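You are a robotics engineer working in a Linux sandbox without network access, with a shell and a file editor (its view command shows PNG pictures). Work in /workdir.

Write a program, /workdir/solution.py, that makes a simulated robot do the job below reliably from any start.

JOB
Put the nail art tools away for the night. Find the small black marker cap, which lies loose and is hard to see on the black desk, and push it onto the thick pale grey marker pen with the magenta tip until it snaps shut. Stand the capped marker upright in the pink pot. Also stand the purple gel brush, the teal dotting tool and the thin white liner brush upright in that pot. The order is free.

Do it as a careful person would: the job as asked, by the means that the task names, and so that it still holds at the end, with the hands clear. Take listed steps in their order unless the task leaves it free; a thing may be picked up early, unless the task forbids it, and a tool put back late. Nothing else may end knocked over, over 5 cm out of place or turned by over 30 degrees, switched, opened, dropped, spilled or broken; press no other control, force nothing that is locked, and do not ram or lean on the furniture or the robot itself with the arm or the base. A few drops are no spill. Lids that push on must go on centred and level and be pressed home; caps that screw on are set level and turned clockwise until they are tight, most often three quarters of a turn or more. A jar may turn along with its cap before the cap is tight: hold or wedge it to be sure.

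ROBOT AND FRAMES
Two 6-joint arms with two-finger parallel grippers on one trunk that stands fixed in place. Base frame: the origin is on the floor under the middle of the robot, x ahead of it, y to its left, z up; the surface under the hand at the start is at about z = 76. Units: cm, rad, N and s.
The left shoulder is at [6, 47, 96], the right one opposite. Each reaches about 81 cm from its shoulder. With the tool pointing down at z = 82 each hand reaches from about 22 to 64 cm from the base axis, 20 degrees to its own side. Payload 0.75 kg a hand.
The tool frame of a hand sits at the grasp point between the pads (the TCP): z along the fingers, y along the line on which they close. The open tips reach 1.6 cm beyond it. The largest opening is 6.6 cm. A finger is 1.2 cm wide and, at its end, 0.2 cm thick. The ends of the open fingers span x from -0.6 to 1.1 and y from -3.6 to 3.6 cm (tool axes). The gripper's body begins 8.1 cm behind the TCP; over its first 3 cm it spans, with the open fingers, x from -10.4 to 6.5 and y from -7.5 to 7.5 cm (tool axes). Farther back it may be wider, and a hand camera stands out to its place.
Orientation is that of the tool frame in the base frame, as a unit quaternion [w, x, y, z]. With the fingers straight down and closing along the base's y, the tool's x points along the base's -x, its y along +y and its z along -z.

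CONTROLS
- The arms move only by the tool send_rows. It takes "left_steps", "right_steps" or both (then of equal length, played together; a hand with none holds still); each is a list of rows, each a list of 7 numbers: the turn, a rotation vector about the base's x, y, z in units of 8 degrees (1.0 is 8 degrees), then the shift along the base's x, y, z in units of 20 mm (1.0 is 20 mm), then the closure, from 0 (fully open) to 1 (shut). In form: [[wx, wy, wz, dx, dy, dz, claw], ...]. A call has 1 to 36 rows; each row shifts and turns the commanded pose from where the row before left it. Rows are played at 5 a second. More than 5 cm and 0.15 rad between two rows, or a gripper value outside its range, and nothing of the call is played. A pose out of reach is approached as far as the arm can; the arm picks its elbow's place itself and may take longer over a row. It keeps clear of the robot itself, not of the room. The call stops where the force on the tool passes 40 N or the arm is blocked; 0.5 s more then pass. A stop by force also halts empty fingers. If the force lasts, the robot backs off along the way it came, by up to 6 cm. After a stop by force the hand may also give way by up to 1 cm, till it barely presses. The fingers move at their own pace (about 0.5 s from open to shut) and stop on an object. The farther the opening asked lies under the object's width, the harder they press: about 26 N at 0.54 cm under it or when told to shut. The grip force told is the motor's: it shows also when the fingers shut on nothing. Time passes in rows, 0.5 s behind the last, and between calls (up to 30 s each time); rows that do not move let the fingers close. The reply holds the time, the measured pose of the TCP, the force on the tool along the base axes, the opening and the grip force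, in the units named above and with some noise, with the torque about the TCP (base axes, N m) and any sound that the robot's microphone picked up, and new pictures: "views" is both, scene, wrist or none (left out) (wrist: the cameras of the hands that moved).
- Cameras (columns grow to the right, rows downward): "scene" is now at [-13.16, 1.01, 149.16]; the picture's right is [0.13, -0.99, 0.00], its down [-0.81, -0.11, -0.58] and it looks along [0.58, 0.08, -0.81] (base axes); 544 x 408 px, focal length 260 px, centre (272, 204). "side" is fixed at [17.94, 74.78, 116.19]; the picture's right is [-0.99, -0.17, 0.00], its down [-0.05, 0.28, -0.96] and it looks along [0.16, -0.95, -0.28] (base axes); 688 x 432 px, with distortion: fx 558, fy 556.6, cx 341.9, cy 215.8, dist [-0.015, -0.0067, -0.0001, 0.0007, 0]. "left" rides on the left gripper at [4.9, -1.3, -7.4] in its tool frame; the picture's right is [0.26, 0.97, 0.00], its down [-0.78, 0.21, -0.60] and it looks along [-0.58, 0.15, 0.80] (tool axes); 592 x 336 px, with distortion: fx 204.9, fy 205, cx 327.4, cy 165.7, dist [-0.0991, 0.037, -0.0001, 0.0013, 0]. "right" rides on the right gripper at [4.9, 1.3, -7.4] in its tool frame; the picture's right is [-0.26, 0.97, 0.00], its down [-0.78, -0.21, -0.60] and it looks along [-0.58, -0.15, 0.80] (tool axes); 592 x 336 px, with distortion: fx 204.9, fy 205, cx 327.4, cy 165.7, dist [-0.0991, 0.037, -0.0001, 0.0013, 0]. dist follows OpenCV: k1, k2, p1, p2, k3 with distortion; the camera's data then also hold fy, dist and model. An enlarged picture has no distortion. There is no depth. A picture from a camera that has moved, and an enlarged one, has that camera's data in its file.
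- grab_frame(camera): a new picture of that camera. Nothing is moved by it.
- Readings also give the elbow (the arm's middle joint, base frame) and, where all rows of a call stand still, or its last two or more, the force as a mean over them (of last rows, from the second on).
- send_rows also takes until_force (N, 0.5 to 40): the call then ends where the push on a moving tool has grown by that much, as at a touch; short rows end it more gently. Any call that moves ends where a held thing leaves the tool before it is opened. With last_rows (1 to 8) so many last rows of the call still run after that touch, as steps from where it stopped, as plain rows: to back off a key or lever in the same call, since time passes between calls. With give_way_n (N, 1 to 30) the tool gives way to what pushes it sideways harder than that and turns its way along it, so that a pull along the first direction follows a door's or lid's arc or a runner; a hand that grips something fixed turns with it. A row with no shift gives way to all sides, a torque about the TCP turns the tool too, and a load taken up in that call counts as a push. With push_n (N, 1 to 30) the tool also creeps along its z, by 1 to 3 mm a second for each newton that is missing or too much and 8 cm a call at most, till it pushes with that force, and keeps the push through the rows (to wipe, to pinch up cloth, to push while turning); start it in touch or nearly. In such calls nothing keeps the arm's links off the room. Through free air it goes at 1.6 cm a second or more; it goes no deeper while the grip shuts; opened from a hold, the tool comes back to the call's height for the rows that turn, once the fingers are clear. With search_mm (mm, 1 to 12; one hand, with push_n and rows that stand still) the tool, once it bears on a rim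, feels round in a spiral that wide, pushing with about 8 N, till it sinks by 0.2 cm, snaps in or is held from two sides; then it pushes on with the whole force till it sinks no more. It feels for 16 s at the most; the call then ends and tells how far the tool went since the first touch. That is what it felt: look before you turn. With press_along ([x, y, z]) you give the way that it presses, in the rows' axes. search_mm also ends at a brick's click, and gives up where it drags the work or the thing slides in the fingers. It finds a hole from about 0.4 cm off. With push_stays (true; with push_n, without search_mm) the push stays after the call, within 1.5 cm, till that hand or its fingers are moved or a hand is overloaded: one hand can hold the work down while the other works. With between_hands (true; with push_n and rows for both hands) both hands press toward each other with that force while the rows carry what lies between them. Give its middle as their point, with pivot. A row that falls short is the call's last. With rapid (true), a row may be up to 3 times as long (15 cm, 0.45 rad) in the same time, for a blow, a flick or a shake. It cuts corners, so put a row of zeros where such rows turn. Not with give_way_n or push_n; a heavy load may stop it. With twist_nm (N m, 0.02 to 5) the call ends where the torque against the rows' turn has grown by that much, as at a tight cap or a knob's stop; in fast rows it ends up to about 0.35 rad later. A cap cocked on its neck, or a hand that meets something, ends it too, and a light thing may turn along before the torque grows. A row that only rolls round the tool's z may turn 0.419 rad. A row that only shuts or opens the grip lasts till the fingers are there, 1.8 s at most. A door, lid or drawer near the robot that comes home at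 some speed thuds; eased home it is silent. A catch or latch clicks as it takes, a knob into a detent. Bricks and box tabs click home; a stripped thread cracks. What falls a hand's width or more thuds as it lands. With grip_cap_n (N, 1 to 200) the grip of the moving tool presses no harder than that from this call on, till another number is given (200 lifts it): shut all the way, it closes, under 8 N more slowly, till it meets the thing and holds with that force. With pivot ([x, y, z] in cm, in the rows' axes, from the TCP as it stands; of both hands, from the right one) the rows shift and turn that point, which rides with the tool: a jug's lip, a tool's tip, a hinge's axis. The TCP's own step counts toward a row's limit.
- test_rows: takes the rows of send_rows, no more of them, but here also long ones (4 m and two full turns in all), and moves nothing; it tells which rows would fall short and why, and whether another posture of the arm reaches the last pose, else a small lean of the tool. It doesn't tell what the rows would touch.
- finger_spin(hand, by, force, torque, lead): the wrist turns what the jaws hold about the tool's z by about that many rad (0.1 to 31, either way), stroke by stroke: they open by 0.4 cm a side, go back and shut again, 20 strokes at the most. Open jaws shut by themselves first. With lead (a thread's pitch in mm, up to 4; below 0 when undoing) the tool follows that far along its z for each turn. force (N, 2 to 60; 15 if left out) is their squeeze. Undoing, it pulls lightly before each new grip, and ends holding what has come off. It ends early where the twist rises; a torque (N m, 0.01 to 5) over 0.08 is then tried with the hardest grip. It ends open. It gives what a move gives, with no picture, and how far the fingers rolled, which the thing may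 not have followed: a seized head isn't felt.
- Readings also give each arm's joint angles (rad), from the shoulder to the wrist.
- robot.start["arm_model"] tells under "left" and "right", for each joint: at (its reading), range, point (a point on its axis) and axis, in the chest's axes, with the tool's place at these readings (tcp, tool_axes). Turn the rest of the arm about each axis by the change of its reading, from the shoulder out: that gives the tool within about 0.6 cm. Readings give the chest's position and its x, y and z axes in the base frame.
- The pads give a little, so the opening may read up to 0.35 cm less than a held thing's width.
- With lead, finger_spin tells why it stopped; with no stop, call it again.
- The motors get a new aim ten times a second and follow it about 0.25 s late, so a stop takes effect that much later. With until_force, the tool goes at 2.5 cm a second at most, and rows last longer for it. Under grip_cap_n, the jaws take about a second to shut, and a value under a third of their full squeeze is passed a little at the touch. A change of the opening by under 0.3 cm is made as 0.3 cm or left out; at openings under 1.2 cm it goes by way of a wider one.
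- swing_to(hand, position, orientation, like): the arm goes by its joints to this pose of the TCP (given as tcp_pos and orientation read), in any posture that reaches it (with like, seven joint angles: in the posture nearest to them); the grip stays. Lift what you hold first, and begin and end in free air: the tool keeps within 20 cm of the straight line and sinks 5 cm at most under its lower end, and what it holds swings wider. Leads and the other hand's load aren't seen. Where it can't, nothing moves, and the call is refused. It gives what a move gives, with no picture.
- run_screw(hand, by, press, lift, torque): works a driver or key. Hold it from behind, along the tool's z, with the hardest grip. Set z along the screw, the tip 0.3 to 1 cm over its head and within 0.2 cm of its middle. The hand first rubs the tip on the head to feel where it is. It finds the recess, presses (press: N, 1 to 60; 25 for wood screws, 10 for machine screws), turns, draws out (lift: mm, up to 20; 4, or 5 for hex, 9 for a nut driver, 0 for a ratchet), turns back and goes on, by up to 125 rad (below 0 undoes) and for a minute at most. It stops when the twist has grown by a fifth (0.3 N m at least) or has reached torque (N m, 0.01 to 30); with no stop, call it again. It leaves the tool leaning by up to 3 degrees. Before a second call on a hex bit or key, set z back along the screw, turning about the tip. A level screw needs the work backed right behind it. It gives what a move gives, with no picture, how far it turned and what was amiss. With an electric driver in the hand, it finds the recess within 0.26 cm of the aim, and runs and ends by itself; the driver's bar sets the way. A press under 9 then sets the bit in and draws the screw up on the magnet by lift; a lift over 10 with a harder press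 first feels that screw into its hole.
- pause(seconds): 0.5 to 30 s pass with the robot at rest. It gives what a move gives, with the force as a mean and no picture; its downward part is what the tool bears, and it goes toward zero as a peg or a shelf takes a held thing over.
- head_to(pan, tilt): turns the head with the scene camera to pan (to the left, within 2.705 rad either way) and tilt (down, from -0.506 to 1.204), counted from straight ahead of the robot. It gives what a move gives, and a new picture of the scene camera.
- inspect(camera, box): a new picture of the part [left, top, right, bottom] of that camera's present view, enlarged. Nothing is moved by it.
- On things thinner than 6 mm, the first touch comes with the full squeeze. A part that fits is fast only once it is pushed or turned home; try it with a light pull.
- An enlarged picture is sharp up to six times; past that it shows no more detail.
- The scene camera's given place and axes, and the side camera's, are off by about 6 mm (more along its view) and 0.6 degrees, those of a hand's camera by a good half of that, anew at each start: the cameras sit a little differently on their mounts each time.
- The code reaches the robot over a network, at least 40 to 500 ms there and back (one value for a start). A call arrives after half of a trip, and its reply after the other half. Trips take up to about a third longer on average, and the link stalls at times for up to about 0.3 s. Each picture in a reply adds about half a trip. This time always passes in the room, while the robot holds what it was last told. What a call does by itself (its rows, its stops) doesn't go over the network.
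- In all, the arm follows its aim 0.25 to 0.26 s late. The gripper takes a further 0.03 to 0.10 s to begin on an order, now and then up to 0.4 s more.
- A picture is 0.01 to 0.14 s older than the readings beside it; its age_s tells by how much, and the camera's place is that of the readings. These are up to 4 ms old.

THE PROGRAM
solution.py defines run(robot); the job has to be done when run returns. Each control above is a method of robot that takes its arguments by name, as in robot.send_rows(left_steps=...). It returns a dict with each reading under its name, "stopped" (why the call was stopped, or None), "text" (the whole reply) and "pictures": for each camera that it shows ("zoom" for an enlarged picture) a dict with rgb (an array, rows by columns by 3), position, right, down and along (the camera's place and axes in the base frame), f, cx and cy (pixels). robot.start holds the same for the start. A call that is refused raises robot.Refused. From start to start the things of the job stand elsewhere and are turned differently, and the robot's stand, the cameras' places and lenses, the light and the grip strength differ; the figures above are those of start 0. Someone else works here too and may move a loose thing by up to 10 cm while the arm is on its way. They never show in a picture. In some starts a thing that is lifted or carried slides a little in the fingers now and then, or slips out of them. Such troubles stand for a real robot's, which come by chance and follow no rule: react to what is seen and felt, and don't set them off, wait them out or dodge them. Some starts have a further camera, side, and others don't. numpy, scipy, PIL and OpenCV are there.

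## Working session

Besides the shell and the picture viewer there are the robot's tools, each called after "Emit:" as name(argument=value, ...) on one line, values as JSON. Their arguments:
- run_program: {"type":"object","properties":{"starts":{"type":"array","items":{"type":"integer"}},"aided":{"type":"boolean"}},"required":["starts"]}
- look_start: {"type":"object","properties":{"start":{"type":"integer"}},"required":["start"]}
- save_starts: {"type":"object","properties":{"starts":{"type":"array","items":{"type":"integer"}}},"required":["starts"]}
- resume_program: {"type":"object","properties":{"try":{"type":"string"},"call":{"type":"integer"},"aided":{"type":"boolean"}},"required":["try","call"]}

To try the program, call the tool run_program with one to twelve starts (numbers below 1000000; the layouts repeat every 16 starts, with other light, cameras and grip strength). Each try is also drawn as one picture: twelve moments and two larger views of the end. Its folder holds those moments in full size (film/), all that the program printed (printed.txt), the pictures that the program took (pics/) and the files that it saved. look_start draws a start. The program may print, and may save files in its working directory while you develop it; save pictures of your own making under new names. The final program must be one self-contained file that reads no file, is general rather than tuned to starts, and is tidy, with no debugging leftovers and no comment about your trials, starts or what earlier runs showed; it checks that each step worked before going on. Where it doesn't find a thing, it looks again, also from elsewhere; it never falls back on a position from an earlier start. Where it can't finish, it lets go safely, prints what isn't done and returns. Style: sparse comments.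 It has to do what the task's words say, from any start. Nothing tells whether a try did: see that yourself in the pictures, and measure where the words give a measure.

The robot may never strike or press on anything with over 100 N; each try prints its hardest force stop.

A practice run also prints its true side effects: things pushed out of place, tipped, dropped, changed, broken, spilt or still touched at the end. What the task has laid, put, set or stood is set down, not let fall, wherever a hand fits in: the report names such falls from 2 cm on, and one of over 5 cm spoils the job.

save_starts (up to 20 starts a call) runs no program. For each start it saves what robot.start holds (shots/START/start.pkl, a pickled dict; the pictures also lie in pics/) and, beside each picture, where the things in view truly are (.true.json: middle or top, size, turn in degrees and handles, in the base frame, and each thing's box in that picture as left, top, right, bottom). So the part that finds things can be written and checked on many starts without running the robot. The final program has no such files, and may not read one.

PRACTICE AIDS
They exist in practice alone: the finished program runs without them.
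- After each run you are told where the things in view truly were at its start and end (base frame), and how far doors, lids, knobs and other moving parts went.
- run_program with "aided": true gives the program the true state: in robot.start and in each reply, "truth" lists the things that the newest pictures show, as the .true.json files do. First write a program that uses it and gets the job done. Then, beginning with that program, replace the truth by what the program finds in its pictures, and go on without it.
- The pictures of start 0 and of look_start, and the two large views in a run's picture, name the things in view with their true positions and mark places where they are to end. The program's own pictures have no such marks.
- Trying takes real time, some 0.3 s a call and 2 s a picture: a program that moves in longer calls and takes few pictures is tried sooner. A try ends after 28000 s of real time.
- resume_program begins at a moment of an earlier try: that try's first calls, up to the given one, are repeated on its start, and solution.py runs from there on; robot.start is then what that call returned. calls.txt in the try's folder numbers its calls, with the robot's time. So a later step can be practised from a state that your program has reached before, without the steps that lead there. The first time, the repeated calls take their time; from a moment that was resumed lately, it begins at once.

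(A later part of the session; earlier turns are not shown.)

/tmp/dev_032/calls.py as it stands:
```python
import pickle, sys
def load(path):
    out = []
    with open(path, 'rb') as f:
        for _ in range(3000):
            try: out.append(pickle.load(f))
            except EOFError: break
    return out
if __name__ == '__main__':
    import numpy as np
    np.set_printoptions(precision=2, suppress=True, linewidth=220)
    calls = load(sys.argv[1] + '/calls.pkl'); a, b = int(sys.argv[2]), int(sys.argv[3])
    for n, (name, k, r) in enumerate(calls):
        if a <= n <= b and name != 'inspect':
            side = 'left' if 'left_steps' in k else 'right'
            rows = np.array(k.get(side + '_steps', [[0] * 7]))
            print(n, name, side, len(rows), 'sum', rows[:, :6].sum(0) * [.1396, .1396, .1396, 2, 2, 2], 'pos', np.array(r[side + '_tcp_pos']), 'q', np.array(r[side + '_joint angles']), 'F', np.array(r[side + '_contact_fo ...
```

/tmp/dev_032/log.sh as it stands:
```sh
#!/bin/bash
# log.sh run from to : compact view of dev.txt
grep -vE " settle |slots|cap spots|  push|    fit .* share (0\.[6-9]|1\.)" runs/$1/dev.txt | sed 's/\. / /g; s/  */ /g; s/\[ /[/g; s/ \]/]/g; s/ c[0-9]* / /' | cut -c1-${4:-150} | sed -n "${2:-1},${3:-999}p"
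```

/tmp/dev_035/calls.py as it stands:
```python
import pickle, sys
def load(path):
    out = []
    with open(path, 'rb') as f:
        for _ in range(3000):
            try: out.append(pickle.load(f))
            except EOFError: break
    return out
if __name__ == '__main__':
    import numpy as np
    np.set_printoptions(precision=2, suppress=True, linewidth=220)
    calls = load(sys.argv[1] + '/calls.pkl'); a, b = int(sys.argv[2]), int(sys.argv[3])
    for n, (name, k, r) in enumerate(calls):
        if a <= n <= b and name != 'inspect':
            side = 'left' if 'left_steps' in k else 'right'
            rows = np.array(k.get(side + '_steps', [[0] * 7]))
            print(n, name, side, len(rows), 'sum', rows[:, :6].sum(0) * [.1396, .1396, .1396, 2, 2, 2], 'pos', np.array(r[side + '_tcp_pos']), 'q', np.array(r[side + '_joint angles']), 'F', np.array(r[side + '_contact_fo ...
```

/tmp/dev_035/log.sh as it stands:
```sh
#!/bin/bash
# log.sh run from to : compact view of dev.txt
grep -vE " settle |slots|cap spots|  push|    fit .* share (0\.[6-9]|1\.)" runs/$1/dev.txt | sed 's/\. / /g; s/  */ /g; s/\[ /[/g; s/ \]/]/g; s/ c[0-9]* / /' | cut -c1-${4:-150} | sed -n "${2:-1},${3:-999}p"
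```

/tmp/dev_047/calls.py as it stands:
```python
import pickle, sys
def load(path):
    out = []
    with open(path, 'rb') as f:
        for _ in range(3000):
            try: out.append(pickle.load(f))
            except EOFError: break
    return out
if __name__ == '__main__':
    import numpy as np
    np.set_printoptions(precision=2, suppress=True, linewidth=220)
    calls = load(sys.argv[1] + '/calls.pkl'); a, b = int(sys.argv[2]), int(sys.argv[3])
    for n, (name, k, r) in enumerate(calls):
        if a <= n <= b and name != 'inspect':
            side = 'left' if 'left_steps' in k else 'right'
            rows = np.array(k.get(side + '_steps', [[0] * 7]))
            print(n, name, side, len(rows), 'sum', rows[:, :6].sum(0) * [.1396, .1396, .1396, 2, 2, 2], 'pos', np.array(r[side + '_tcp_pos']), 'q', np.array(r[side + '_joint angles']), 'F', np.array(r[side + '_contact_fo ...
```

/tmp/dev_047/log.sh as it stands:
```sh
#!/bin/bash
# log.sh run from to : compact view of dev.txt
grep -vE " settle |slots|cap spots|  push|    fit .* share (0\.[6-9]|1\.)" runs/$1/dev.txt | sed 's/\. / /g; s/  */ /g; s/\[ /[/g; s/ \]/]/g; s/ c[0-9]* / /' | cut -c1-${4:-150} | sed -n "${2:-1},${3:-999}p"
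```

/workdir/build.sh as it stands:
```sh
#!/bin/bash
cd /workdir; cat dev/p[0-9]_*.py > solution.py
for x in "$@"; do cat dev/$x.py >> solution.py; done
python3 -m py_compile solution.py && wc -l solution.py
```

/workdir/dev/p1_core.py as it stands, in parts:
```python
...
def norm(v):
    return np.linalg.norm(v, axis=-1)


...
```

```bash
cd /workdir && dev/log.sh 032_start80 1 18 170; python - <<'E'
import sys,numpy as np
sys.path.insert(0,'dev')
from calls import load
import glob
# when were things moved during the first 40 calls, in any recorded aided run?
cnt=0
for f in sorted(glob.glob('runs/*/states.pkl'))[-70:]:
    d=f[:-11];last={}
    for n,(name,k,r) in enumerate(load(d+'/calls.pkl')[:38]):
        for t in r.get('truth',[]):
            c=np.array(t['centre'])
            if t['name'] in last and np.linalg.norm(c-last[t['name']][1])>.5: print(d,t['name'],last[t['name']][0],n,last[t['name']][1],c)
            last[t['name']]=n,c
    cnt+=1
print(cnt)
E
```

```text
[4-4] t7 locate True [0.96 0.96] pot [51.82 2.01 79.75] ax [0 0 1.] d [-0.78 -0.19 -0.05] tilt 0
[4-4] t7 locate True [0.65 0.64] marker [38.45 4.8 76.58] ax [-1 -0 0.] d [-0.65 -0.2 -0.02] tilt 90
[4-4] t7 locate True [0.88 0.88] gel brush [30.37 12.77 76.4] ax [-1 0 0.] d [-0.53 -0.23 0] tilt 90
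[4-4] t7 locate True [0.9 0.87] dotting tool [30.34 -9.16 76.4] ax [-1 -0.01 0] d [-0.36 -0.16 0] tilt 90
[4-4] t7 locate True [0.63 0.63] liner brush [44.9 16.69 76.4] ax [-1 0 0.] d [-0.8 -0.31 0] tilt 90
[0-36] t108 calibrate 
left [0.66 -0.26 0.31 -1.69 -0.49 -0.03] [-0.05 -0 -0.04] [-0.66 0.32 0.76]
right [0.79 -0.49 0.37 -2.69 -0.34 1.82] [-0.28 0.45 -0.21] [-0.35 -0.36 0.23]
marker [38.81 5.13 76.58] ax [-1 0 0.] d [-0.29 0.13 -0.02] tilt 90
gel brush [30.74 13.1 76.4] ax [-1 0 0.] d [-0.16 0.1 0] tilt 90
dotting tool [30.54 -8.75 76.4] ax [-1 0 0.] d [-1.26 7.05 0] tilt 90
liner brush [45.39 17.04 76.4] ax [-1 0.01 0] d [-0.31 0.04 0] tilt 90
[37-37] t108 locate True [0.96 0.96] pot [52.06 2.3 79.75] ax [0 0 1.] d [-0.54 0.1 -0.05] tilt 0
[37-37] t108 locate True [0.91 0.9] dotting tool [31.57 -15.48 76.4] ax [-1 -0.01 0] d [-0.23 0.32 0] tilt 90
[45-45] t122 locate True [0.45 0.43] cap [44.83 -7.73 77.1] ax [0 0 1.] d [-0.17 0.27 0] tilt 0
[37-45] t122 find_cap cap [44.83 -7.73 77.1] ax [0 0 1.] d [-0.17 0.27 0] tilt 0
[47-47] t126 locate True [0.96 0.96] pot [52.07 2.29 79.75] ax [0 0 1.] d [-0.53 0.09 -0.05] tilt 0
[47-47] t126 plan_capping 58 cost 4.4 left foot [34 0 76.] point [-0 -1 0.] pick [0 0.4]
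runs/022_start39 false nail tip 5 5 [72.   4.8 76.4] [72.   1.2 76.4]
runs/022_start39 false nail tip 5 5 [72.   1.2 76.4] [72.4  3.  76.4]
runs/022_start39 false nail tip 5 6 [72.4  3.  76.4] [72.   1.2 76.4]
runs/022_start39 false nail tip 6 6 [72.   1.2 76.4] [72.4  3.  76.4]
runs/022_start39 false nail tip 7 7 [72.4  3.  76.4] [72.   1.2 76.4]
runs/022_start39 false nail tip 7 7 [72.   1.2 76.4] [72.4 -0.6 76.4]
runs/022_start39 false nail tip 7 8 [72.4 -0.6 76.4] [72.4  3.  76.4]
runs/022_start39 false nail tip 8 8 [72.4  3.  76.4] [72.   1.2 76.4]
runs/022_start39 false nail tip 8 8 [72.   1.2 76.4] [72.4 -0.6 76.4]
runs/022_start39 false nail tip 8 9 [72.4 -0.6 76.4] [72.4  3.  76.4]
runs/022_start39 false nail tip 9 9 [72.4  3.  76.4] [72.   1.2 76.4]
runs/022_start39 false nail tip 9 9 [72.   1.2 76.4] [72.4 -0.6 76.4]
runs/022_start39 false nail tip 9 10 [72.4 -0.6 76.4] [72.4  3.  76.4]
runs/022_start39 false nail tip 10 10 [72.4  3.  76.4] [72.   1.2 76.4]
runs/022_start39 false nail tip 11 11 [72.   1.2 76.4] [72.4  3.  76.4]
runs/022_start39 false nail tip 11 12 [72.4  3.  76.4] [72.   1.2 76.4]
runs/022_start39 false nail tip 12 12 [72.   1.2 76.4] [72.4  3.  76.4]
runs/022_start39 false nail tip 12 13 [72.4  3.  76.4] [72.   4.8 76.4]
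runs/022_start39 false nail tip 13 13 [72.   4.8 76.4] [72.   1.2 76.4]
runs/022_start39 false nail tip 13 13 [72.   1.2 76.4] [72.4  3.  76.4]
runs/022_start39 false nail tip 16 16 [72.4  3.  76.4] [72.   1.2 76.4]
runs/022_start39 false nail tip 16 16 [72.   1.2 76.4] [72.4 -0.6 76.4]
runs/022_start39 false nail tip 16 17 [72.4 -0.6 76.4] [72.4  3.  76.4]
runs/022_start39 false nail tip 17 17 [72.4  3.  76.4] [72.   1.2 76.4]
runs/022_start39 false nail tip 17 17 [72.   1.2 76.4] [72.4 -0.6 76.4]
runs/022_start39 false nail tip 17 21 [72.4 -0.6 76.4] [72.   1.2 76.4]
runs/022_start39 false nail tip 21 21 [72.   1.2 76.4] [72.4 -0.6 76.4]
runs/022_start39 false nail tip 21 21 [72.4 -0.6 76.4] [72.4  3.  76.4]
runs/022_start39 false nail tip 21 22 [72.4  3.  76.4] [72.   1.2 76.4]
runs/022_start39 false nail tip 22 22 [72.   1.2 76.4] [72.4 -0.6 76.4]
runs/022_start39 false nail tip 22 22 [72.4 -0.6 76.4] [72.4  3.  76.4]
runs/022_start39 false nail tip 22 23 [72.4  3.  76.4] [72.   1.2 76.4]
runs/022_start39 false nail tip 23 23 [72.   1.2 76.4] [72.4 -0.6 76.4]
runs/022_start39 false nail tip 23 23 [72.4 -0.6 76.4] [72.4  3.  76.4]
runs/022_start39 nail buffer 23 23 [ 70.4 -25.1  76.6] [ 70.8 -25.2  77.9]
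runs/022_start39 false nail tip 23 24 [72.4  3.  76.4] [72.   1.2 76.4]
runs/022_start39 false nail tip 24 24 [72.   1.2 76.4] [72.4  3.  76.4]
runs/022_start39 false nail tip 24 24 [72.4  3.  76.4] [72.4 -0.6 76.4]
runs/022_start39 false nail tip 24 25 [72.4 -0.6 76.4] [72.   1.2 76.4]
runs/022_start39 false nail tip 25 25 [72.   1.2 76.4] [72.4  3.  76.4]
runs/022_start39 false nail tip 25 25 [72.4  3.  76.4] [72.4 -0.6 76.4]
runs/022_start39 nail buffer 26 26 [ 70.8 -25.2  77.9] [ 70.4 -25.1  76.6]
runs/022_start39 false nail tip 26 26 [72.4 -0.6 76.4] [72.   1.2 76.4]
runs/022_start39 false nail tip 26 26 [72.   1.2 76.4] [72.4  3.  76.4]
runs/022_start39 nail buffer 26 27 [ 70.4 -25.1  76.6] [ 70.8 -25.2  77.9]
runs/022_start39 nail buffer 27 27 [ 70.8 -25.2  77.9] [ 70.4 -25.1  76.6]
runs/022_start39 false nail tip 26 27 [72.4  3.  76.4] [72.4 -0.6 76.4]
runs/022_start39 false nail tip 27 27 [72.4 -0.6 76.4] [72.   1.2 76.4]
runs/022_start39 false nail tip 27 27 [72.   1.2 76.4] [72.4  3.  76.4]
runs/022_start39 false nail tip 27 28 [72.4  3.  76.4] [72.4 -0.6 76.4]
runs/022_start39 false nail tip 28 28 [72.4 -0.6 76.4] [72.   1.2 76.4]
runs/022_start39 nail buffer 28 28 [ 70.4 -25.1  76.6] [ 70.8 -25.2  77.9]
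runs/022_start39 false nail tip 28 28 [72.   1.2 76.4] [72.4  3.  76.4]
runs/022_start39 nail buffer 28 31 [ 70.8 -25.2  77.9] [ 70.4 -25.1  76.6]
runs/022_start39 nail buffer 31 31 [ 70.4 -25.1  76.6] [ 70.8 -25.2  77.9]
runs/022_start39 nail buffer 31 32 [ 70.8 -25.2  77.9] [ 70.4 -25.1  76.6]
runs/022_start39 nail buffer 32 32 [ 70.4 -25.1  76.6] [ 70.8 -25.2  77.9]
runs/022_start39 false nail tip 28 35 [72.4  3.  76.4] [72.4 -0.6 76.4]
runs/022_start39 false nail tip 35 35 [72.4 -0.6 76.4] [72.   1.2 76.4]
runs/022_start39 false nail tip 35 35 [72.   1.2 76.4] [72.4  3.  76.4]
runs/022_start39 nail buffer 35 35 [ 70.8 -25.2  77.9] [ 70.4 -25.1  76.6]
runs/022_start39 false nail tip 35 36 [72.4  3.  76.4] [72.4 -0.6 76.4]
runs/022_start39 false nail tip 36 36 [72.4 -0.6 76.4] [72.   1.2 76.4]
runs/022_start39 false nail tip 36 36 [72.   1.2 76.4] [72.4  3.  76.4]
runs/022_start39 false nail tip 36 36 [72.4  3.  76.4] [72.   4.8 76.4]
runs/022_start40 false nail tip 5 5 [72.   9.8 76.4] [72.4  8.  76.4]
runs/022_start40 false nail tip 5 5 [72.4  8.  76.4] [72.   6.2 76.4]
runs/022_start40 false nail tip 5 5 [72.   6.2 76.4] [72.4  4.4 76.4]
runs/022_start40 false nail tip 5 6 [72.4  4.4 76.4] [72.4  8.  76.4]
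runs/022_start40 false nail tip 6 6 [72.4  8.  76.4] [72.   6.2 76.4]
runs/022_start40 false nail tip 6 6 [72.   6.2 76.4] [72.4  4.4 76.4]
runs/022_start40 false nail tip 6 7 [72.4  4.4 76.4] [72.4  8.  76.4]
runs/022_start40 false nail tip 7 7 [72.4  8.  76.4] [72.   6.2 76.4]
runs/022_start40 false nail tip 7 8 [72.   6.2 76.4] [72.4  8.  76.4]
runs/022_start40 false nail tip 8 8 [72.4  8.  76.4] [72.   6.2 76.4]
runs/022_start40 false nail tip 9 9 [72.   6.2 76.4] [72.4  8.  76.4]
runs/022_start40 false nail tip 9 9 [72.4  8.  76.4] [72.4  4.4 76.4]
runs/022_start40 false nail tip 9 10 [72.4  4.4 76.4] [72.   6.2 76.4]
runs/022_start40 false nail tip 10 10 [72.   6.2 76.4] [72.4  8.  76.4]
runs/022_start40 false nail tip 10 10 [72.4  8.  76.4] [72.4  4.4 76.4]
runs/022_start40 false nail tip 10 13 [72.4  4.4 76.4] [72.4  8.  76.4]
runs/022_start40 false nail tip 13 13 [72.4  8.  76.4] [72.   6.2 76.4]
runs/022_start40 false nail tip 13 14 [72.   6.2 76.4] [72.4  8.  76.4]
runs/022_start40 false nail tip 14 14 [72.4  8.  76.4] [72.   6.2 76.4]
runs/022_start40 false nail tip 15 15 [72.   6.2 76.4] [72.4  4.4 76.4]
runs/022_start40 false nail tip 15 16 [72.4  4.4 76.4] [72.   6.2 76.4]
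runs/022_start40 false nail tip 16 16 [72.   6.2 76.4] [72.4  4.4 76.4]
runs/022_start40 false nail tip 16 17 [72.4  4.4 76.4] [72.4  8.  76.4]
runs/022_start40 false nail tip 17 17 [72.4  8.  76.4] [72.   6.2 76.4]
runs/022_start40 false nail tip 17 17 [72.   6.2 76.4] [72.4  4.4 76.4]
runs/022_start40 false nail tip 17 18 [72.4  4.4 76.4] [72.4  8.  76.4]
runs/022_start40 false nail tip 18 18 [72.4  8.  76.4] [72.   6.2 76.4]
runs/022_start40 false nail tip 18 18 [72.   6.2 76.4] [72.4  4.4 76.4]
runs/022_start40 false nail tip 18 20 [72.4  4.4 76.4] [72.   6.2 76.4]
runs/022_start40 false nail tip 20 20 [72.   6.2 76.4] [72.4  4.4 76.4]
runs/022_start40 false nail tip 20 20 [72.4  4.4 76.4] [72.4  8.  76.4]
runs/022_start40 false nail tip 20 21 [72.4  8.  76.4] [72.   6.2 76.4]
runs/022_start40 false nail tip 21 21 [72.   6.2 76.4] [72.4  4.4 76.4]
runs/022_start40 false nail tip 21 21 [72.4  4.4 76.4] [72.4  8.  76.4]
runs/022_start40 nail buffer 24 24 [ 70.4 -20.1  76.6] [ 70.8 -20.2  77.9]
runs/022_start40 false nail tip 21 24 [72.4  8.  76.4] [72.4  4.4 76.4]
runs/022_start40 false nail tip 24 24 [72.4  4.4 76.4] [72.   6.2 76.4]
runs/022_start40 nail buffer 24 25 [ 70.8 -20.2  77.9] [ 70.4 -20.1  76.6]
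runs/022_start40 nail buffer 25 25 [ 70.4 -20.1  76.6] [ 70.8 -20.2  77.9]
runs/022_start40 false nail tip 24 25 [72.   6.2 76.4] [72.4  4.4 76.4]
runs/022_start40 false nail tip 25 25 [72.4  4.4 76.4] [72.   6.2 76.4]
runs/022_start40 nail buffer 25 28 [ 70.8 -20.2  77.9] [ 70.4 -20.1  76.6]
runs/022_start40 nail buffer 28 28 [ 70.4 -20.1  76.6] [ 70.8 -20.2  77.9]
runs/022_start40 nail buffer 28 29 [ 70.8 -20.2  77.9] [ 70.4 -20.1  76.6]
runs/022_start40 nail buffer 29 29 [ 70.4 -20.1  76.6] [ 70.8 -20.2  77.9]
runs/022_start40 nail buffer 29 30 [ 70.8 -20.2  77.9] [ 70.4 -20.1  76.6]
runs/022_start40 nail buffer 30 30 [ 70.4 -20.1  76.6] [ 70.8 -20.2  77.9]
runs/022_start40 false nail tip 25 31 [72.   6.2 76.4] [72.4  4.4 76.4]
runs/022_start40 false nail tip 31 31 [72.4  4.4 76.4] [72.   6.2 76.4]
runs/022_start40 false nail tip 31 31 [72.   6.2 76.4] [72.4  8.  76.4]
runs/022_start40 false nail tip 31 32 [72.4  8.  76.4] [72.4  4.4 76.4]
runs/022_start40 false nail tip 32 32 [72.4  4.4 76.4] [72.   6.2 76.4]
runs/022_start40 false nail tip 32 32 [72.   6.2 76.4] [72.4  8.  76.4]
runs/022_start40 false nail tip 32 33 [72.4  8.  76.4] [72.   6.2 76.4]
runs/022_start40 false nail tip 33 33 [72.   6.2 76.4] [72.   9.8 76.4]
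runs/022_start40 false nail tip 33 33 [72.   9.8 76.4] [72.4  8.  76.4]
runs/022_start40 false nail tip 33 33 [72.4  8.  76.4] [72.4  4.4 76.4]
runs/022_start40 false nail tip 33 34 [72.4  4.4 76.4] [72.   6.2 76.4]
runs/022_start40 false nail tip 34 34 [72.   6.2 76.4] [72.4  8.  76.4]
runs/022_start40 false nail tip 34 34 [72.4  8.  76.4] [72.4  4.4 76.4]
runs/022_start43 nail buffer 0 0 [ 70.8 -35.2  77.9] [ 70.4 -35.1  76.6]
runs/022_start43 nail buffer 0 1 [ 70.4 -35.1  76.6] [ 70.8 -35.2  77.9]
runs/022_start43 nail buffer 1 1 [ 70.8 -35.2  77.9] [ 70.4 -35.1  76.6]
runs/022_start43 false nail tip 5 5 [72.  -5.2 76.4] [72.4 -7.  76.4]
runs/022_start43 false nail tip 5 5 [72.4 -7.  76.4] [72.  -8.8 76.4]
runs/022_start43 false nail tip 5 5 [72.  -8.8 76.4] [ 72.4 -10.6  76.4]
runs/022_start43 false nail tip 5 6 [ 72.4 -10.6  76.4] [72.  -5.2 76.4]
runs/022_start43 false nail tip 6 6 [72.  -5.2 76.4] [72.4 -7.  76.4]
runs/022_start43 false nail tip 6 6 [72.4 -7.  76.4] [72.  -8.8 76.4]
runs/022_start43 false nail tip 6 6 [72.  -8.8 76.4] [ 72.4 -10.6  76.4]
runs/022_start43 false nail tip 6 7 [ 72.4 -10.6  76.4] [72.4 -7.  76.4]
runs/022_start43 false nail tip 7 7 [72.4 -7.  76.4] [72.  -8.8 76.4]
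runs/022_start43 false nail tip 7 7 [72.  -8.8 76.4] [ 72.4 -10.6  76.4]
runs/022_start43 false nail tip 7 8 [ 72.4 -10.6  76.4] [72.4 -7.  76.4]
runs/022_start43 false nail tip 8 8 [72.4 -7.  76.4] [72.  -8.8 76.4]
runs/022_start43 false nail tip 8 8 [72.  -8.8 76.4] [ 72.4 -10.6  76.4]
runs/022_start43 false nail tip 8 9 [ 72.4 -10.6  76.4] [72.4 -7.  76.4]
runs/022_start43 false nail tip 9 9 [72.4 -7.  76.4] [72.  -8.8 76.4]
runs/022_start43 false nail tip 9 9 [72.  -8.8 76.4] [ 72.4 -10.6  76.4]
runs/022_start43 false nail tip 9 12 [ 72.4 -10.6  76.4] [72.4 -7.  76.4]
runs/022_start43 false nail tip 12 12 [72.4 -7.  76.4] [72.  -8.8 76.4]
runs/022_start43 false nail tip 12 12 [72.  -8.8 76.4] [ 72.4 -10.6  76.4]
runs/022_start43 false nail tip 12 13 [ 72.4 -10.6  76.4] [72.4 -7.  76.4]
runs/022_start43 false nail tip 13 13 [72.4 -7.  76.4] [72.  -8.8 76.4]
runs/022_start43 false nail tip 13 13 [72.  -8.8 76.4] [ 72.4 -10.6  76.4]
runs/022_start43 false nail tip 13 17 [ 72.4 -10.6  76.4] [72.4 -7.  76.4]
runs/022_start43 false nail tip 17 17 [72.4 -7.  76.4] [72.  -8.8 76.4]
runs/022_start43 false nail tip 17 17 [72.  -8.8 76.4] [ 72.4 -10.6  76.4]
runs/022_start43 false nail tip 17 18 [ 72.4 -10.6  76.4] [72.4 -7.  76.4]
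runs/022_start43 false nail tip 18 18 [72.4 -7.  76.4] [72.  -8.8 76.4]
runs/022_start43 false nail tip 18 18 [72.  -8.8 76.4] [ 72.4 -10.6  76.4]
runs/022_start43 nail buffer 1 24 [ 70.4 -35.1  76.6] [ 70.8 -35.2  77.9]
runs/022_start43 nail buffer 24 24 [ 70.8 -35.2  77.9] [ 70.4 -35.1  76.6]
runs/022_start43 false nail tip 24 24 [ 72.4 -10.6  76.4] [72.  -8.8 76.4]
runs/022_start43 false nail tip 24 25 [72.  -8.8 76.4] [ 72.4 -10.6  76.4]
runs/022_start43 nail buffer 24 25 [ 70.4 -35.1  76.6] [ 70.8 -35.2  77.9]
runs/022_start43 nail buffer 25 25 [ 70.8 -35.2  77.9] [ 70.4 -35.1  76.6]
runs/022_start43 false nail tip 25 25 [ 72.4 -10.6  76.4] [72.  -8.8 76.4]
runs/022_start43 nail buffer 26 26 [ 70.4 -35.1  76.6] [ 70.8 -35.2  77.9]
runs/022_start43 false nail tip 25 26 [72.  -8.8 76.4] [ 72.4 -10.6  76.4]
runs/022_start43 false nail tip 26 26 [ 72.4 -10.6  76.4] [72.  -8.8 76.4]
runs/022_start43 nail buffer 26 27 [ 70.8 -35.2  77.9] [ 70.4 -35.1  76.6]
runs/022_start43 nail buffer 27 27 [ 70.4 -35.1  76.6] [ 70.8 -35.2  77.9]
runs/022_start43 false nail tip 26 27 [72.  -8.8 76.4] [ 72.4 -10.6  76.4]
runs/022_start43 false nail tip 27 27 [ 72.4 -10.6  76.4] [72.  -8.8 76.4]
runs/022_start43 false nail tip 27 33 [72.  -8.8 76.4] [ 72.4 -10.6  76.4]
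runs/022_start43 false nail tip 33 33 [ 72.4 -10.6  76.4] [72.  -8.8 76.4]
runs/022_start43 false nail tip 33 33 [72.  -8.8 76.4] [72.4 -7.  76.4]
runs/022_start43 false nail tip 33 34 [72.4 -7.  76.4] [ 72.4 -10.6  76.4]
runs/022_start43 false nail tip 34 34 [ 72.4 -10.6  76.4] [72.  -8.8 76.4]
runs/022_start43 false nail tip 34 34 [72.  -8.8 76.4] [72.4 -7.  76.4]
runs/022_start43 false nail tip 34 35 [72.4 -7.  76.4] [ 72.4 -10.6  76.4]
runs/022_start43 false nail tip 35 35 [ 72.4 -10.6  76.4] [72.  -8.8 76.4]
runs/022_start43 false nail tip 35 35 [72.  -8.8 76.4] [72.4 -7.  76.4]
runs/022_start43 false nail tip 35 35 [72.4 -7.  76.4] [72.  -5.2 76.4]
runs/022_start43 false nail tip 35 36 [72.  -5.2 76.4] [ 72.4 -10.6  76.4]
runs/022_start43 false nail tip 36 36 [ 72.4 -10.6  76.4] [72.  -8.8 76.4]
runs/022_start43 false nail tip 36 36 [72.  -8.8 76.4] [72.4 -7.  76.4]
runs/024_start48 false nail tip 5 5 [72.   4.8 76.4] [72.4  3.  76.4]
runs/024_start48 false nail tip 5 5 [72.4  3.  76.4] [72.   1.2 76.4]
runs/024_start48 false nail tip 5 5 [72.   1.2 76.4] [72.4 -0.6 76.4]
< truncated lines 205-3628 >
....8 76.4] [72.4 -7.  76.4]
runs/037_start2011 false nail tip 17 17 [72.4 -7.  76.4] [ 72.4 -10.6  76.4]
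runs/037_start2011 false nail tip 17 18 [ 72.4 -10.6  76.4] [72.  -8.8 76.4]
runs/037_start2011 false nail tip 18 18 [72.  -8.8 76.4] [72.4 -7.  76.4]
runs/037_start2011 false nail tip 18 18 [72.4 -7.  76.4] [ 72.4 -10.6  76.4]
runs/037_start2011 false nail tip 22 22 [ 72.4 -10.6  76.4] [72.  -8.8 76.4]
runs/037_start2011 nail buffer 22 22 [ 70.8 -35.2  77.9] [ 70.4 -35.1  76.6]
runs/037_start2011 false nail tip 22 22 [72.  -8.8 76.4] [72.4 -7.  76.4]
runs/037_start2011 false nail tip 22 23 [72.4 -7.  76.4] [ 72.4 -10.6  76.4]
runs/037_start2011 false nail tip 23 23 [ 72.4 -10.6  76.4] [72.  -8.8 76.4]
runs/037_start2011 nail buffer 22 23 [ 70.4 -35.1  76.6] [ 70.8 -35.2  77.9]
runs/037_start2011 nail buffer 23 23 [ 70.8 -35.2  77.9] [ 70.4 -35.1  76.6]
runs/037_start2011 false nail tip 23 23 [72.  -8.8 76.4] [72.4 -7.  76.4]
runs/037_start2011 false nail tip 23 24 [72.4 -7.  76.4] [ 72.4 -10.6  76.4]
runs/037_start2011 false nail tip 24 24 [ 72.4 -10.6  76.4] [72.  -8.8 76.4]
runs/037_start2011 nail buffer 24 24 [ 70.4 -35.1  76.6] [ 70.8 -35.2  77.9]
runs/037_start2011 false nail tip 24 24 [72.  -8.8 76.4] [72.4 -7.  76.4]
runs/037_start2011 false nail tip 24 25 [72.4 -7.  76.4] [ 72.4 -10.6  76.4]
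runs/037_start2011 false nail tip 25 25 [ 72.4 -10.6  76.4] [72.  -8.8 76.4]
runs/037_start2011 nail buffer 24 25 [ 70.8 -35.2  77.9] [ 70.4 -35.1  76.6]
runs/037_start2011 nail buffer 25 25 [ 70.4 -35.1  76.6] [ 70.8 -35.2  77.9]
runs/037_start2011 false nail tip 25 25 [72.  -8.8 76.4] [72.4 -7.  76.4]
runs/037_start2011 false nail tip 25 31 [72.4 -7.  76.4] [72.  -8.8 76.4]
runs/037_start2011 false nail tip 31 31 [72.  -8.8 76.4] [ 72.4 -10.6  76.4]
runs/037_start2011 false nail tip 31 31 [ 72.4 -10.6  76.4] [72.4 -7.  76.4]
runs/037_start2011 false nail tip 31 32 [72.4 -7.  76.4] [72.  -8.8 76.4]
runs/037_start2011 false nail tip 32 32 [72.  -8.8 76.4] [ 72.4 -10.6  76.4]
runs/037_start2011 false nail tip 32 32 [ 72.4 -10.6  76.4] [72.4 -7.  76.4]
runs/037_start2011 false nail tip 32 33 [72.4 -7.  76.4] [72.  -8.8 76.4]
runs/037_start2011 false nail tip 33 33 [72.  -8.8 76.4] [ 72.4 -10.6  76.4]
runs/037_start2011 false nail tip 33 33 [ 72.4 -10.6  76.4] [72.4 -7.  76.4]
runs/037_start2011 false nail tip 33 34 [72.4 -7.  76.4] [72.  -8.8 76.4]
runs/037_start2011 false nail tip 34 34 [72.  -8.8 76.4] [ 72.4 -10.6  76.4]
runs/037_start2011 false nail tip 34 34 [ 72.4 -10.6  76.4] [72.4 -7.  76.4]
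runs/037_start2011 false nail tip 34 34 [72.4 -7.  76.4] [72.  -5.2 76.4]
runs/045_start2015 false nail tip 5 5 [72.   4.8 76.4] [72.   1.2 76.4]
runs/045_start2015 false nail tip 5 5 [72.   1.2 76.4] [72.4  3.  76.4]
runs/045_start2015 false nail tip 5 5 [72.4  3.  76.4] [72.4 -0.6 76.4]
runs/045_start2015 false nail tip 5 6 [72.4 -0.6 76.4] [72.   1.2 76.4]
runs/045_start2015 false nail tip 6 6 [72.   1.2 76.4] [72.4  3.  76.4]
runs/045_start2015 false nail tip 6 6 [72.4  3.  76.4] [72.4 -0.6 76.4]
runs/045_start2015 false nail tip 6 7 [72.4 -0.6 76.4] [72.4  3.  76.4]
runs/045_start2015 false nail tip 7 7 [72.4  3.  76.4] [72.   1.2 76.4]
runs/045_start2015 false nail tip 7 8 [72.   1.2 76.4] [72.4  3.  76.4]
runs/045_start2015 false nail tip 8 8 [72.4  3.  76.4] [72.   1.2 76.4]
runs/045_start2015 false nail tip 8 9 [72.   1.2 76.4] [72.4  3.  76.4]
runs/045_start2015 false nail tip 9 9 [72.4  3.  76.4] [72.   1.2 76.4]
runs/045_start2015 false nail tip 9 9 [72.   1.2 76.4] [72.4 -0.6 76.4]
runs/045_start2015 false nail tip 9 10 [72.4 -0.6 76.4] [72.4  3.  76.4]
runs/045_start2015 false nail tip 10 10 [72.4  3.  76.4] [72.   1.2 76.4]
runs/045_start2015 false nail tip 10 10 [72.   1.2 76.4] [72.4 -0.6 76.4]
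runs/045_start2015 false nail tip 10 13 [72.4 -0.6 76.4] [72.4  3.  76.4]
runs/045_start2015 false nail tip 13 13 [72.4  3.  76.4] [72.   1.2 76.4]
runs/045_start2015 false nail tip 13 14 [72.   1.2 76.4] [72.4  3.  76.4]
runs/045_start2015 false nail tip 14 14 [72.4  3.  76.4] [72.   1.2 76.4]
runs/045_start2015 false nail tip 14 15 [72.   1.2 76.4] [72.4  3.  76.4]
runs/045_start2015 false nail tip 15 15 [72.4  3.  76.4] [72.   1.2 76.4]
runs/045_start2015 false nail tip 15 15 [72.   1.2 76.4] [72.4 -0.6 76.4]
runs/045_start2015 false nail tip 15 16 [72.4 -0.6 76.4] [72.4  3.  76.4]
runs/045_start2015 false nail tip 16 16 [72.4  3.  76.4] [72.   1.2 76.4]
runs/045_start2015 false nail tip 16 16 [72.   1.2 76.4] [72.4 -0.6 76.4]
runs/045_start2015 false nail tip 16 20 [72.4 -0.6 76.4] [72.   1.2 76.4]
runs/045_start2015 false nail tip 20 20 [72.   1.2 76.4] [72.4  3.  76.4]
runs/045_start2015 false nail tip 20 20 [72.4  3.  76.4] [72.4 -0.6 76.4]
runs/045_start2015 false nail tip 20 21 [72.4 -0.6 76.4] [72.   1.2 76.4]
runs/045_start2015 false nail tip 21 21 [72.   1.2 76.4] [72.4  3.  76.4]
runs/045_start2015 false nail tip 21 21 [72.4  3.  76.4] [72.4 -0.6 76.4]
runs/045_start2015 false nail tip 22 22 [72.4 -0.6 76.4] [72.   1.2 76.4]
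runs/045_start2015 false nail tip 22 22 [72.   1.2 76.4] [72.4  3.  76.4]
runs/045_start2015 false nail tip 22 23 [72.4  3.  76.4] [72.4 -0.6 76.4]
runs/045_start2015 false nail tip 23 23 [72.4 -0.6 76.4] [72.   1.2 76.4]
runs/045_start2015 false nail tip 23 23 [72.   1.2 76.4] [72.4  3.  76.4]
runs/045_start2015 false nail tip 23 24 [72.4  3.  76.4] [72.   1.2 76.4]
runs/045_start2015 false nail tip 24 24 [72.   1.2 76.4] [72.4 -0.6 76.4]
runs/045_start2015 false nail tip 24 24 [72.4 -0.6 76.4] [72.4  3.  76.4]
runs/045_start2015 false nail tip 24 25 [72.4  3.  76.4] [72.   1.2 76.4]
runs/045_start2015 false nail tip 25 25 [72.   1.2 76.4] [72.4 -0.6 76.4]
runs/045_start2015 false nail tip 25 25 [72.4 -0.6 76.4] [72.4  3.  76.4]
runs/045_start2015 nail buffer 28 28 [ 70.4 -25.1  76.6] [ 70.8 -25.2  77.9]
runs/045_start2015 false nail tip 25 28 [72.4  3.  76.4] [72.4 -0.6 76.4]
runs/045_start2015 false nail tip 28 28 [72.4 -0.6 76.4] [72.   1.2 76.4]
runs/045_start2015 nail buffer 28 29 [ 70.8 -25.2  77.9] [ 70.4 -25.1  76.6]
runs/045_start2015 nail buffer 29 29 [ 70.4 -25.1  76.6] [ 70.8 -25.2  77.9]
runs/045_start2015 false nail tip 28 29 [72.   1.2 76.4] [72.4 -0.6 76.4]
runs/045_start2015 false nail tip 29 30 [72.4 -0.6 76.4] [72.   1.2 76.4]
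runs/045_start2015 false nail tip 30 30 [72.   1.2 76.4] [72.4 -0.6 76.4]
runs/045_start2015 false nail tip 30 30 [72.4 -0.6 76.4] [72.4  3.  76.4]
runs/045_start2015 false nail tip 30 31 [72.4  3.  76.4] [72.   1.2 76.4]
runs/045_start2015 false nail tip 31 31 [72.   1.2 76.4] [72.4 -0.6 76.4]
runs/045_start2015 false nail tip 31 31 [72.4 -0.6 76.4] [72.4  3.  76.4]
runs/045_start2015 false nail tip 31 31 [72.4  3.  76.4] [72.   4.8 76.4]
runs/045_start2015 false nail tip 32 32 [72.   4.8 76.4] [72.   1.2 76.4]
runs/045_start2015 false nail tip 32 32 [72.   1.2 76.4] [72.4  3.  76.4]
runs/045_start2015 false nail tip 32 32 [72.4  3.  76.4] [72.4 -0.6 76.4]
runs/045_start2015 false nail tip 32 33 [72.4 -0.6 76.4] [72.   1.2 76.4]
runs/045_start2015 false nail tip 33 33 [72.   1.2 76.4] [72.4  3.  76.4]
runs/045_start2015 false nail tip 33 33 [72.4  3.  76.4] [72.4 -0.6 76.4]
runs/046_start2015 false nail tip 5 5 [72.   4.8 76.4] [72.   1.2 76.4]
runs/046_start2015 false nail tip 5 5 [72.   1.2 76.4] [72.4  3.  76.4]
runs/046_start2015 false nail tip 5 5 [72.4  3.  76.4] [72.4 -0.6 76.4]
runs/046_start2015 false nail tip 5 6 [72.4 -0.6 76.4] [72.   1.2 76.4]
runs/046_start2015 false nail tip 6 6 [72.   1.2 76.4] [72.4  3.  76.4]
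runs/046_start2015 false nail tip 6 6 [72.4  3.  76.4] [72.4 -0.6 76.4]
runs/046_start2015 false nail tip 6 7 [72.4 -0.6 76.4] [72.4  3.  76.4]
runs/046_start2015 false nail tip 7 7 [72.4  3.  76.4] [72.   1.2 76.4]
runs/046_start2015 false nail tip 7 8 [72.   1.2 76.4] [72.4  3.  76.4]
runs/046_start2015 false nail tip 8 8 [72.4  3.  76.4] [72.   1.2 76.4]
runs/046_start2015 false nail tip 8 9 [72.   1.2 76.4] [72.4  3.  76.4]
runs/046_start2015 false nail tip 9 9 [72.4  3.  76.4] [72.   1.2 76.4]
runs/046_start2015 false nail tip 9 9 [72.   1.2 76.4] [72.4 -0.6 76.4]
runs/046_start2015 false nail tip 9 10 [72.4 -0.6 76.4] [72.4  3.  76.4]
runs/046_start2015 false nail tip 10 10 [72.4  3.  76.4] [72.   1.2 76.4]
runs/046_start2015 false nail tip 10 10 [72.   1.2 76.4] [72.4 -0.6 76.4]
runs/046_start2015 false nail tip 10 13 [72.4 -0.6 76.4] [72.4  3.  76.4]
runs/046_start2015 false nail tip 13 13 [72.4  3.  76.4] [72.   1.2 76.4]
runs/046_start2015 false nail tip 13 14 [72.   1.2 76.4] [72.4  3.  76.4]
runs/046_start2015 false nail tip 14 14 [72.4  3.  76.4] [72.   1.2 76.4]
runs/046_start2015 false nail tip 14 15 [72.   1.2 76.4] [72.4  3.  76.4]
runs/046_start2015 false nail tip 15 15 [72.4  3.  76.4] [72.   1.2 76.4]
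runs/046_start2015 false nail tip 15 15 [72.   1.2 76.4] [72.4 -0.6 76.4]
runs/046_start2015 false nail tip 15 16 [72.4 -0.6 76.4] [72.4  3.  76.4]
runs/046_start2015 false nail tip 16 16 [72.4  3.  76.4] [72.   1.2 76.4]
runs/046_start2015 false nail tip 16 16 [72.   1.2 76.4] [72.4 -0.6 76.4]
runs/046_start2015 false nail tip 16 20 [72.4 -0.6 76.4] [72.   1.2 76.4]
runs/046_start2015 false nail tip 20 20 [72.   1.2 76.4] [72.4  3.  76.4]
runs/046_start2015 false nail tip 20 20 [72.4  3.  76.4] [72.4 -0.6 76.4]
runs/046_start2015 false nail tip 20 21 [72.4 -0.6 76.4] [72.   1.2 76.4]
runs/046_start2015 false nail tip 21 21 [72.   1.2 76.4] [72.4  3.  76.4]
runs/046_start2015 false nail tip 21 21 [72.4  3.  76.4] [72.4 -0.6 76.4]
runs/046_start2015 false nail tip 22 22 [72.4 -0.6 76.4] [72.   1.2 76.4]
runs/046_start2015 false nail tip 22 22 [72.   1.2 76.4] [72.4  3.  76.4]
runs/046_start2015 false nail tip 22 23 [72.4  3.  76.4] [72.4 -0.6 76.4]
runs/046_start2015 false nail tip 23 23 [72.4 -0.6 76.4] [72.   1.2 76.4]
runs/046_start2015 false nail tip 23 23 [72.   1.2 76.4] [72.4  3.  76.4]
runs/046_start2015 false nail tip 23 24 [72.4  3.  76.4] [72.   1.2 76.4]
runs/046_start2015 false nail tip 24 24 [72.   1.2 76.4] [72.4 -0.6 76.4]
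runs/046_start2015 false nail tip 24 24 [72.4 -0.6 76.4] [72.4  3.  76.4]
runs/046_start2015 false nail tip 24 25 [72.4  3.  76.4] [72.   1.2 76.4]
runs/046_start2015 false nail tip 25 25 [72.   1.2 76.4] [72.4 -0.6 76.4]
runs/046_start2015 false nail tip 25 25 [72.4 -0.6 76.4] [72.4  3.  76.4]
runs/046_start2015 nail buffer 28 28 [ 70.4 -25.1  76.6] [ 70.8 -25.2  77.9]
runs/046_start2015 false nail tip 25 28 [72.4  3.  76.4] [72.4 -0.6 76.4]
runs/046_start2015 false nail tip 28 28 [72.4 -0.6 76.4] [72.   1.2 76.4]
runs/046_start2015 nail buffer 28 29 [ 70.8 -25.2  77.9] [ 70.4 -25.1  76.6]
runs/046_start2015 nail buffer 29 29 [ 70.4 -25.1  76.6] [ 70.8 -25.2  77.9]
runs/046_start2015 false nail tip 28 29 [72.   1.2 76.4] [72.4 -0.6 76.4]
runs/046_start2015 false nail tip 29 30 [72.4 -0.6 76.4] [72.   1.2 76.4]
runs/046_start2015 false nail tip 30 30 [72.   1.2 76.4] [72.4 -0.6 76.4]
runs/046_start2015 false nail tip 30 30 [72.4 -0.6 76.4] [72.4  3.  76.4]
runs/046_start2015 false nail tip 30 31 [72.4  3.  76.4] [72.   1.2 76.4]
runs/046_start2015 false nail tip 31 31 [72.   1.2 76.4] [72.4 -0.6 76.4]
runs/046_start2015 false nail tip 31 31 [72.4 -0.6 76.4] [72.4  3.  76.4]
runs/046_start2015 false nail tip 31 31 [72.4  3.  76.4] [72.   4.8 76.4]
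runs/046_start2015 false nail tip 32 32 [72.   4.8 76.4] [72.   1.2 76.4]
runs/046_start2015 false nail tip 32 32 [72.   1.2 76.4] [72.4  3.  76.4]
runs/046_start2015 false nail tip 32 32 [72.4  3.  76.4] [72.4 -0.6 76.4]
runs/046_start2015 false nail tip 32 33 [72.4 -0.6 76.4] [72.   1.2 76.4]
runs/046_start2015 false nail tip 33 33 [72.   1.2 76.4] [72.4  3.  76.4]
runs/046_start2015 false nail tip 33 33 [72.4  3.  76.4] [72.4 -0.6 76.4]
runs/048_start2035 false nail tip 3 3 [72.  -5.2 76.4] [72.4 -7.  76.4]
runs/048_start2035 false nail tip 3 3 [72.4 -7.  76.4] [72.  -8.8 76.4]
runs/048_start2035 nail buffer 21 21 [ 70.8 -35.2  77.9] [ 70.4 -35.1  76.6]
runs/048_start2035 nail buffer 21 22 [ 70.4 -35.1  76.6] [ 70.8 -35.2  77.9]
runs/048_start2035 nail buffer 22 22 [ 70.8 -35.2  77.9] [ 70.4 -35.1  76.6]
runs/048_start2035 false nail tip 3 31 [72.  -8.8 76.4] [72.4 -7.  76.4]
runs/048_start2035 false nail tip 31 31 [72.4 -7.  76.4] [72.  -5.2 76.4]
runs/048_start2035 false nail tip 32 32 [72.  -5.2 76.4] [72.4 -7.  76.4]
runs/049_start2031 false nail tip 5 5 [72.   4.8 76.4] [72.4  3.  76.4]
runs/049_start2031 false nail tip 5 5 [72.4  3.  76.4] [72.   1.2 76.4]
runs/049_start2031 false nail tip 5 5 [72.   1.2 76.4] [72.4 -0.6 76.4]
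runs/049_start2031 false nail tip 5 6 [72.4 -0.6 76.4] [72.   4.8 76.4]
runs/049_start2031 brush cap 2 6 [ 56.6 -53.6  76.8] [85.3  3.4 79.9]
runs/049_start2031 gel polish bottle 6 6 [ 54.5 -47.7  78. ] [85.3  3.4 78.5]
runs/049_start2031 gel polish bottle 6 7 [85.3  3.4 78.5] [ 54.5 -47.7  78. ]
runs/049_start2031 brush cap 6 15 [85.3  3.4 79.9] [ 56.6 -53.6  76.8]
runs/049_start2031 brush cap 15 17 [ 56.6 -53.6  76.8] [85.3  3.4 79.9]
runs/049_start2031 gel polish bottle 17 17 [ 54.5 -47.7  78. ] [85.3  3.4 78.5]
runs/049_start2031 gel polish bottle 17 18 [85.3  3.4 78.5] [ 54.5 -47.7  78. ]
runs/049_start2031 nail buffer 21 21 [ 70.4 -25.1  76.6] [ 70.8 -25.2  77.9]
runs/049_start2031 nail buffer 21 22 [ 70.8 -25.2  77.9] [ 70.4 -25.1  76.6]
runs/049_start2031 nail buffer 22 22 [ 70.4 -25.1  76.6] [ 70.8 -25.2  77.9]
runs/049_start2031 nail buffer 22 25 [ 70.8 -25.2  77.9] [ 70.4 -25.1  76.6]
runs/049_start2031 nail buffer 25 25 [ 70.4 -25.1  76.6] [ 70.8 -25.2  77.9]
runs/049_start2031 brush cap 17 25 [85.3  3.4 79.9] [ 83.8 -10.5  79.9]
runs/049_start2031 nail buffer 25 26 [ 70.8 -25.2  77.9] [ 70.4 -25.1  76.6]
runs/049_start2031 nail buffer 26 26 [ 70.4 -25.1  76.6] [ 70.8 -25.2  77.9]
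runs/049_start2031 nail buffer 26 27 [ 70.8 -25.2  77.9] [ 70.4 -25.1  76.6]
runs/049_start2031 nail buffer 27 27 [ 70.4 -25.1  76.6] [ 70.8 -25.2  77.9]
runs/049_start2031 nail buffer 27 30 [ 70.8 -25.2  77.9] [ 70.4 -25.1  76.6]
runs/049_start2031 nail buffer 30 30 [ 70.4 -25.1  76.6] [ 70.8 -25.2  77.9]
runs/049_start2031 nail buffer 30 31 [ 70.8 -25.2  77.9] [ 70.4 -25.1  76.6]
runs/049_start2031 nail buffer 31 31 [ 70.4 -25.1  76.6] [ 70.8 -25.2  77.9]
runs/049_start2031 nail buffer 32 32 [ 70.8 -25.2  77.9] [ 70.4 -25.1  76.6]
runs/049_start2031 false nail tip 32 33 [72.   4.8 76.4] [72.   1.2 76.4]
runs/049_start2031 false nail tip 33 33 [72.   1.2 76.4] [72.4 -0.6 76.4]
runs/049_start2031 false nail tip 33 33 [72.4 -0.6 76.4] [72.4  3.  76.4]
runs/049_start2031 false nail tip 33 33 [72.4  3.  76.4] [72.   4.8 76.4]
runs/049_start2031 nail buffer 32 33 [ 70.4 -25.1  76.6] [ 70.8 -25.2  77.9]
runs/049_start2031 false nail tip 34 34 [72.   4.8 76.4] [72.   1.2 76.4]
runs/049_start2031 false nail tip 34 34 [72.   1.2 76.4] [72.4  3.  76.4]
runs/049_start2031 false nail tip 34 34 [72.4  3.  76.4] [72.4 -0.6 76.4]
runs/049_start2031 false nail tip 34 35 [72.4 -0.6 76.4] [72.   4.8 76.4]
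70
```

```bash
cd /workdir && ./build.sh && awk 'length>130' solution.py | wc -l; md5sum solution.py; cp solution.py /tmp/final_050.py
```

```text
1871 solution.py
0
92fb4ca261e1b961eb6e4b5082faf3fc  solution.py
```

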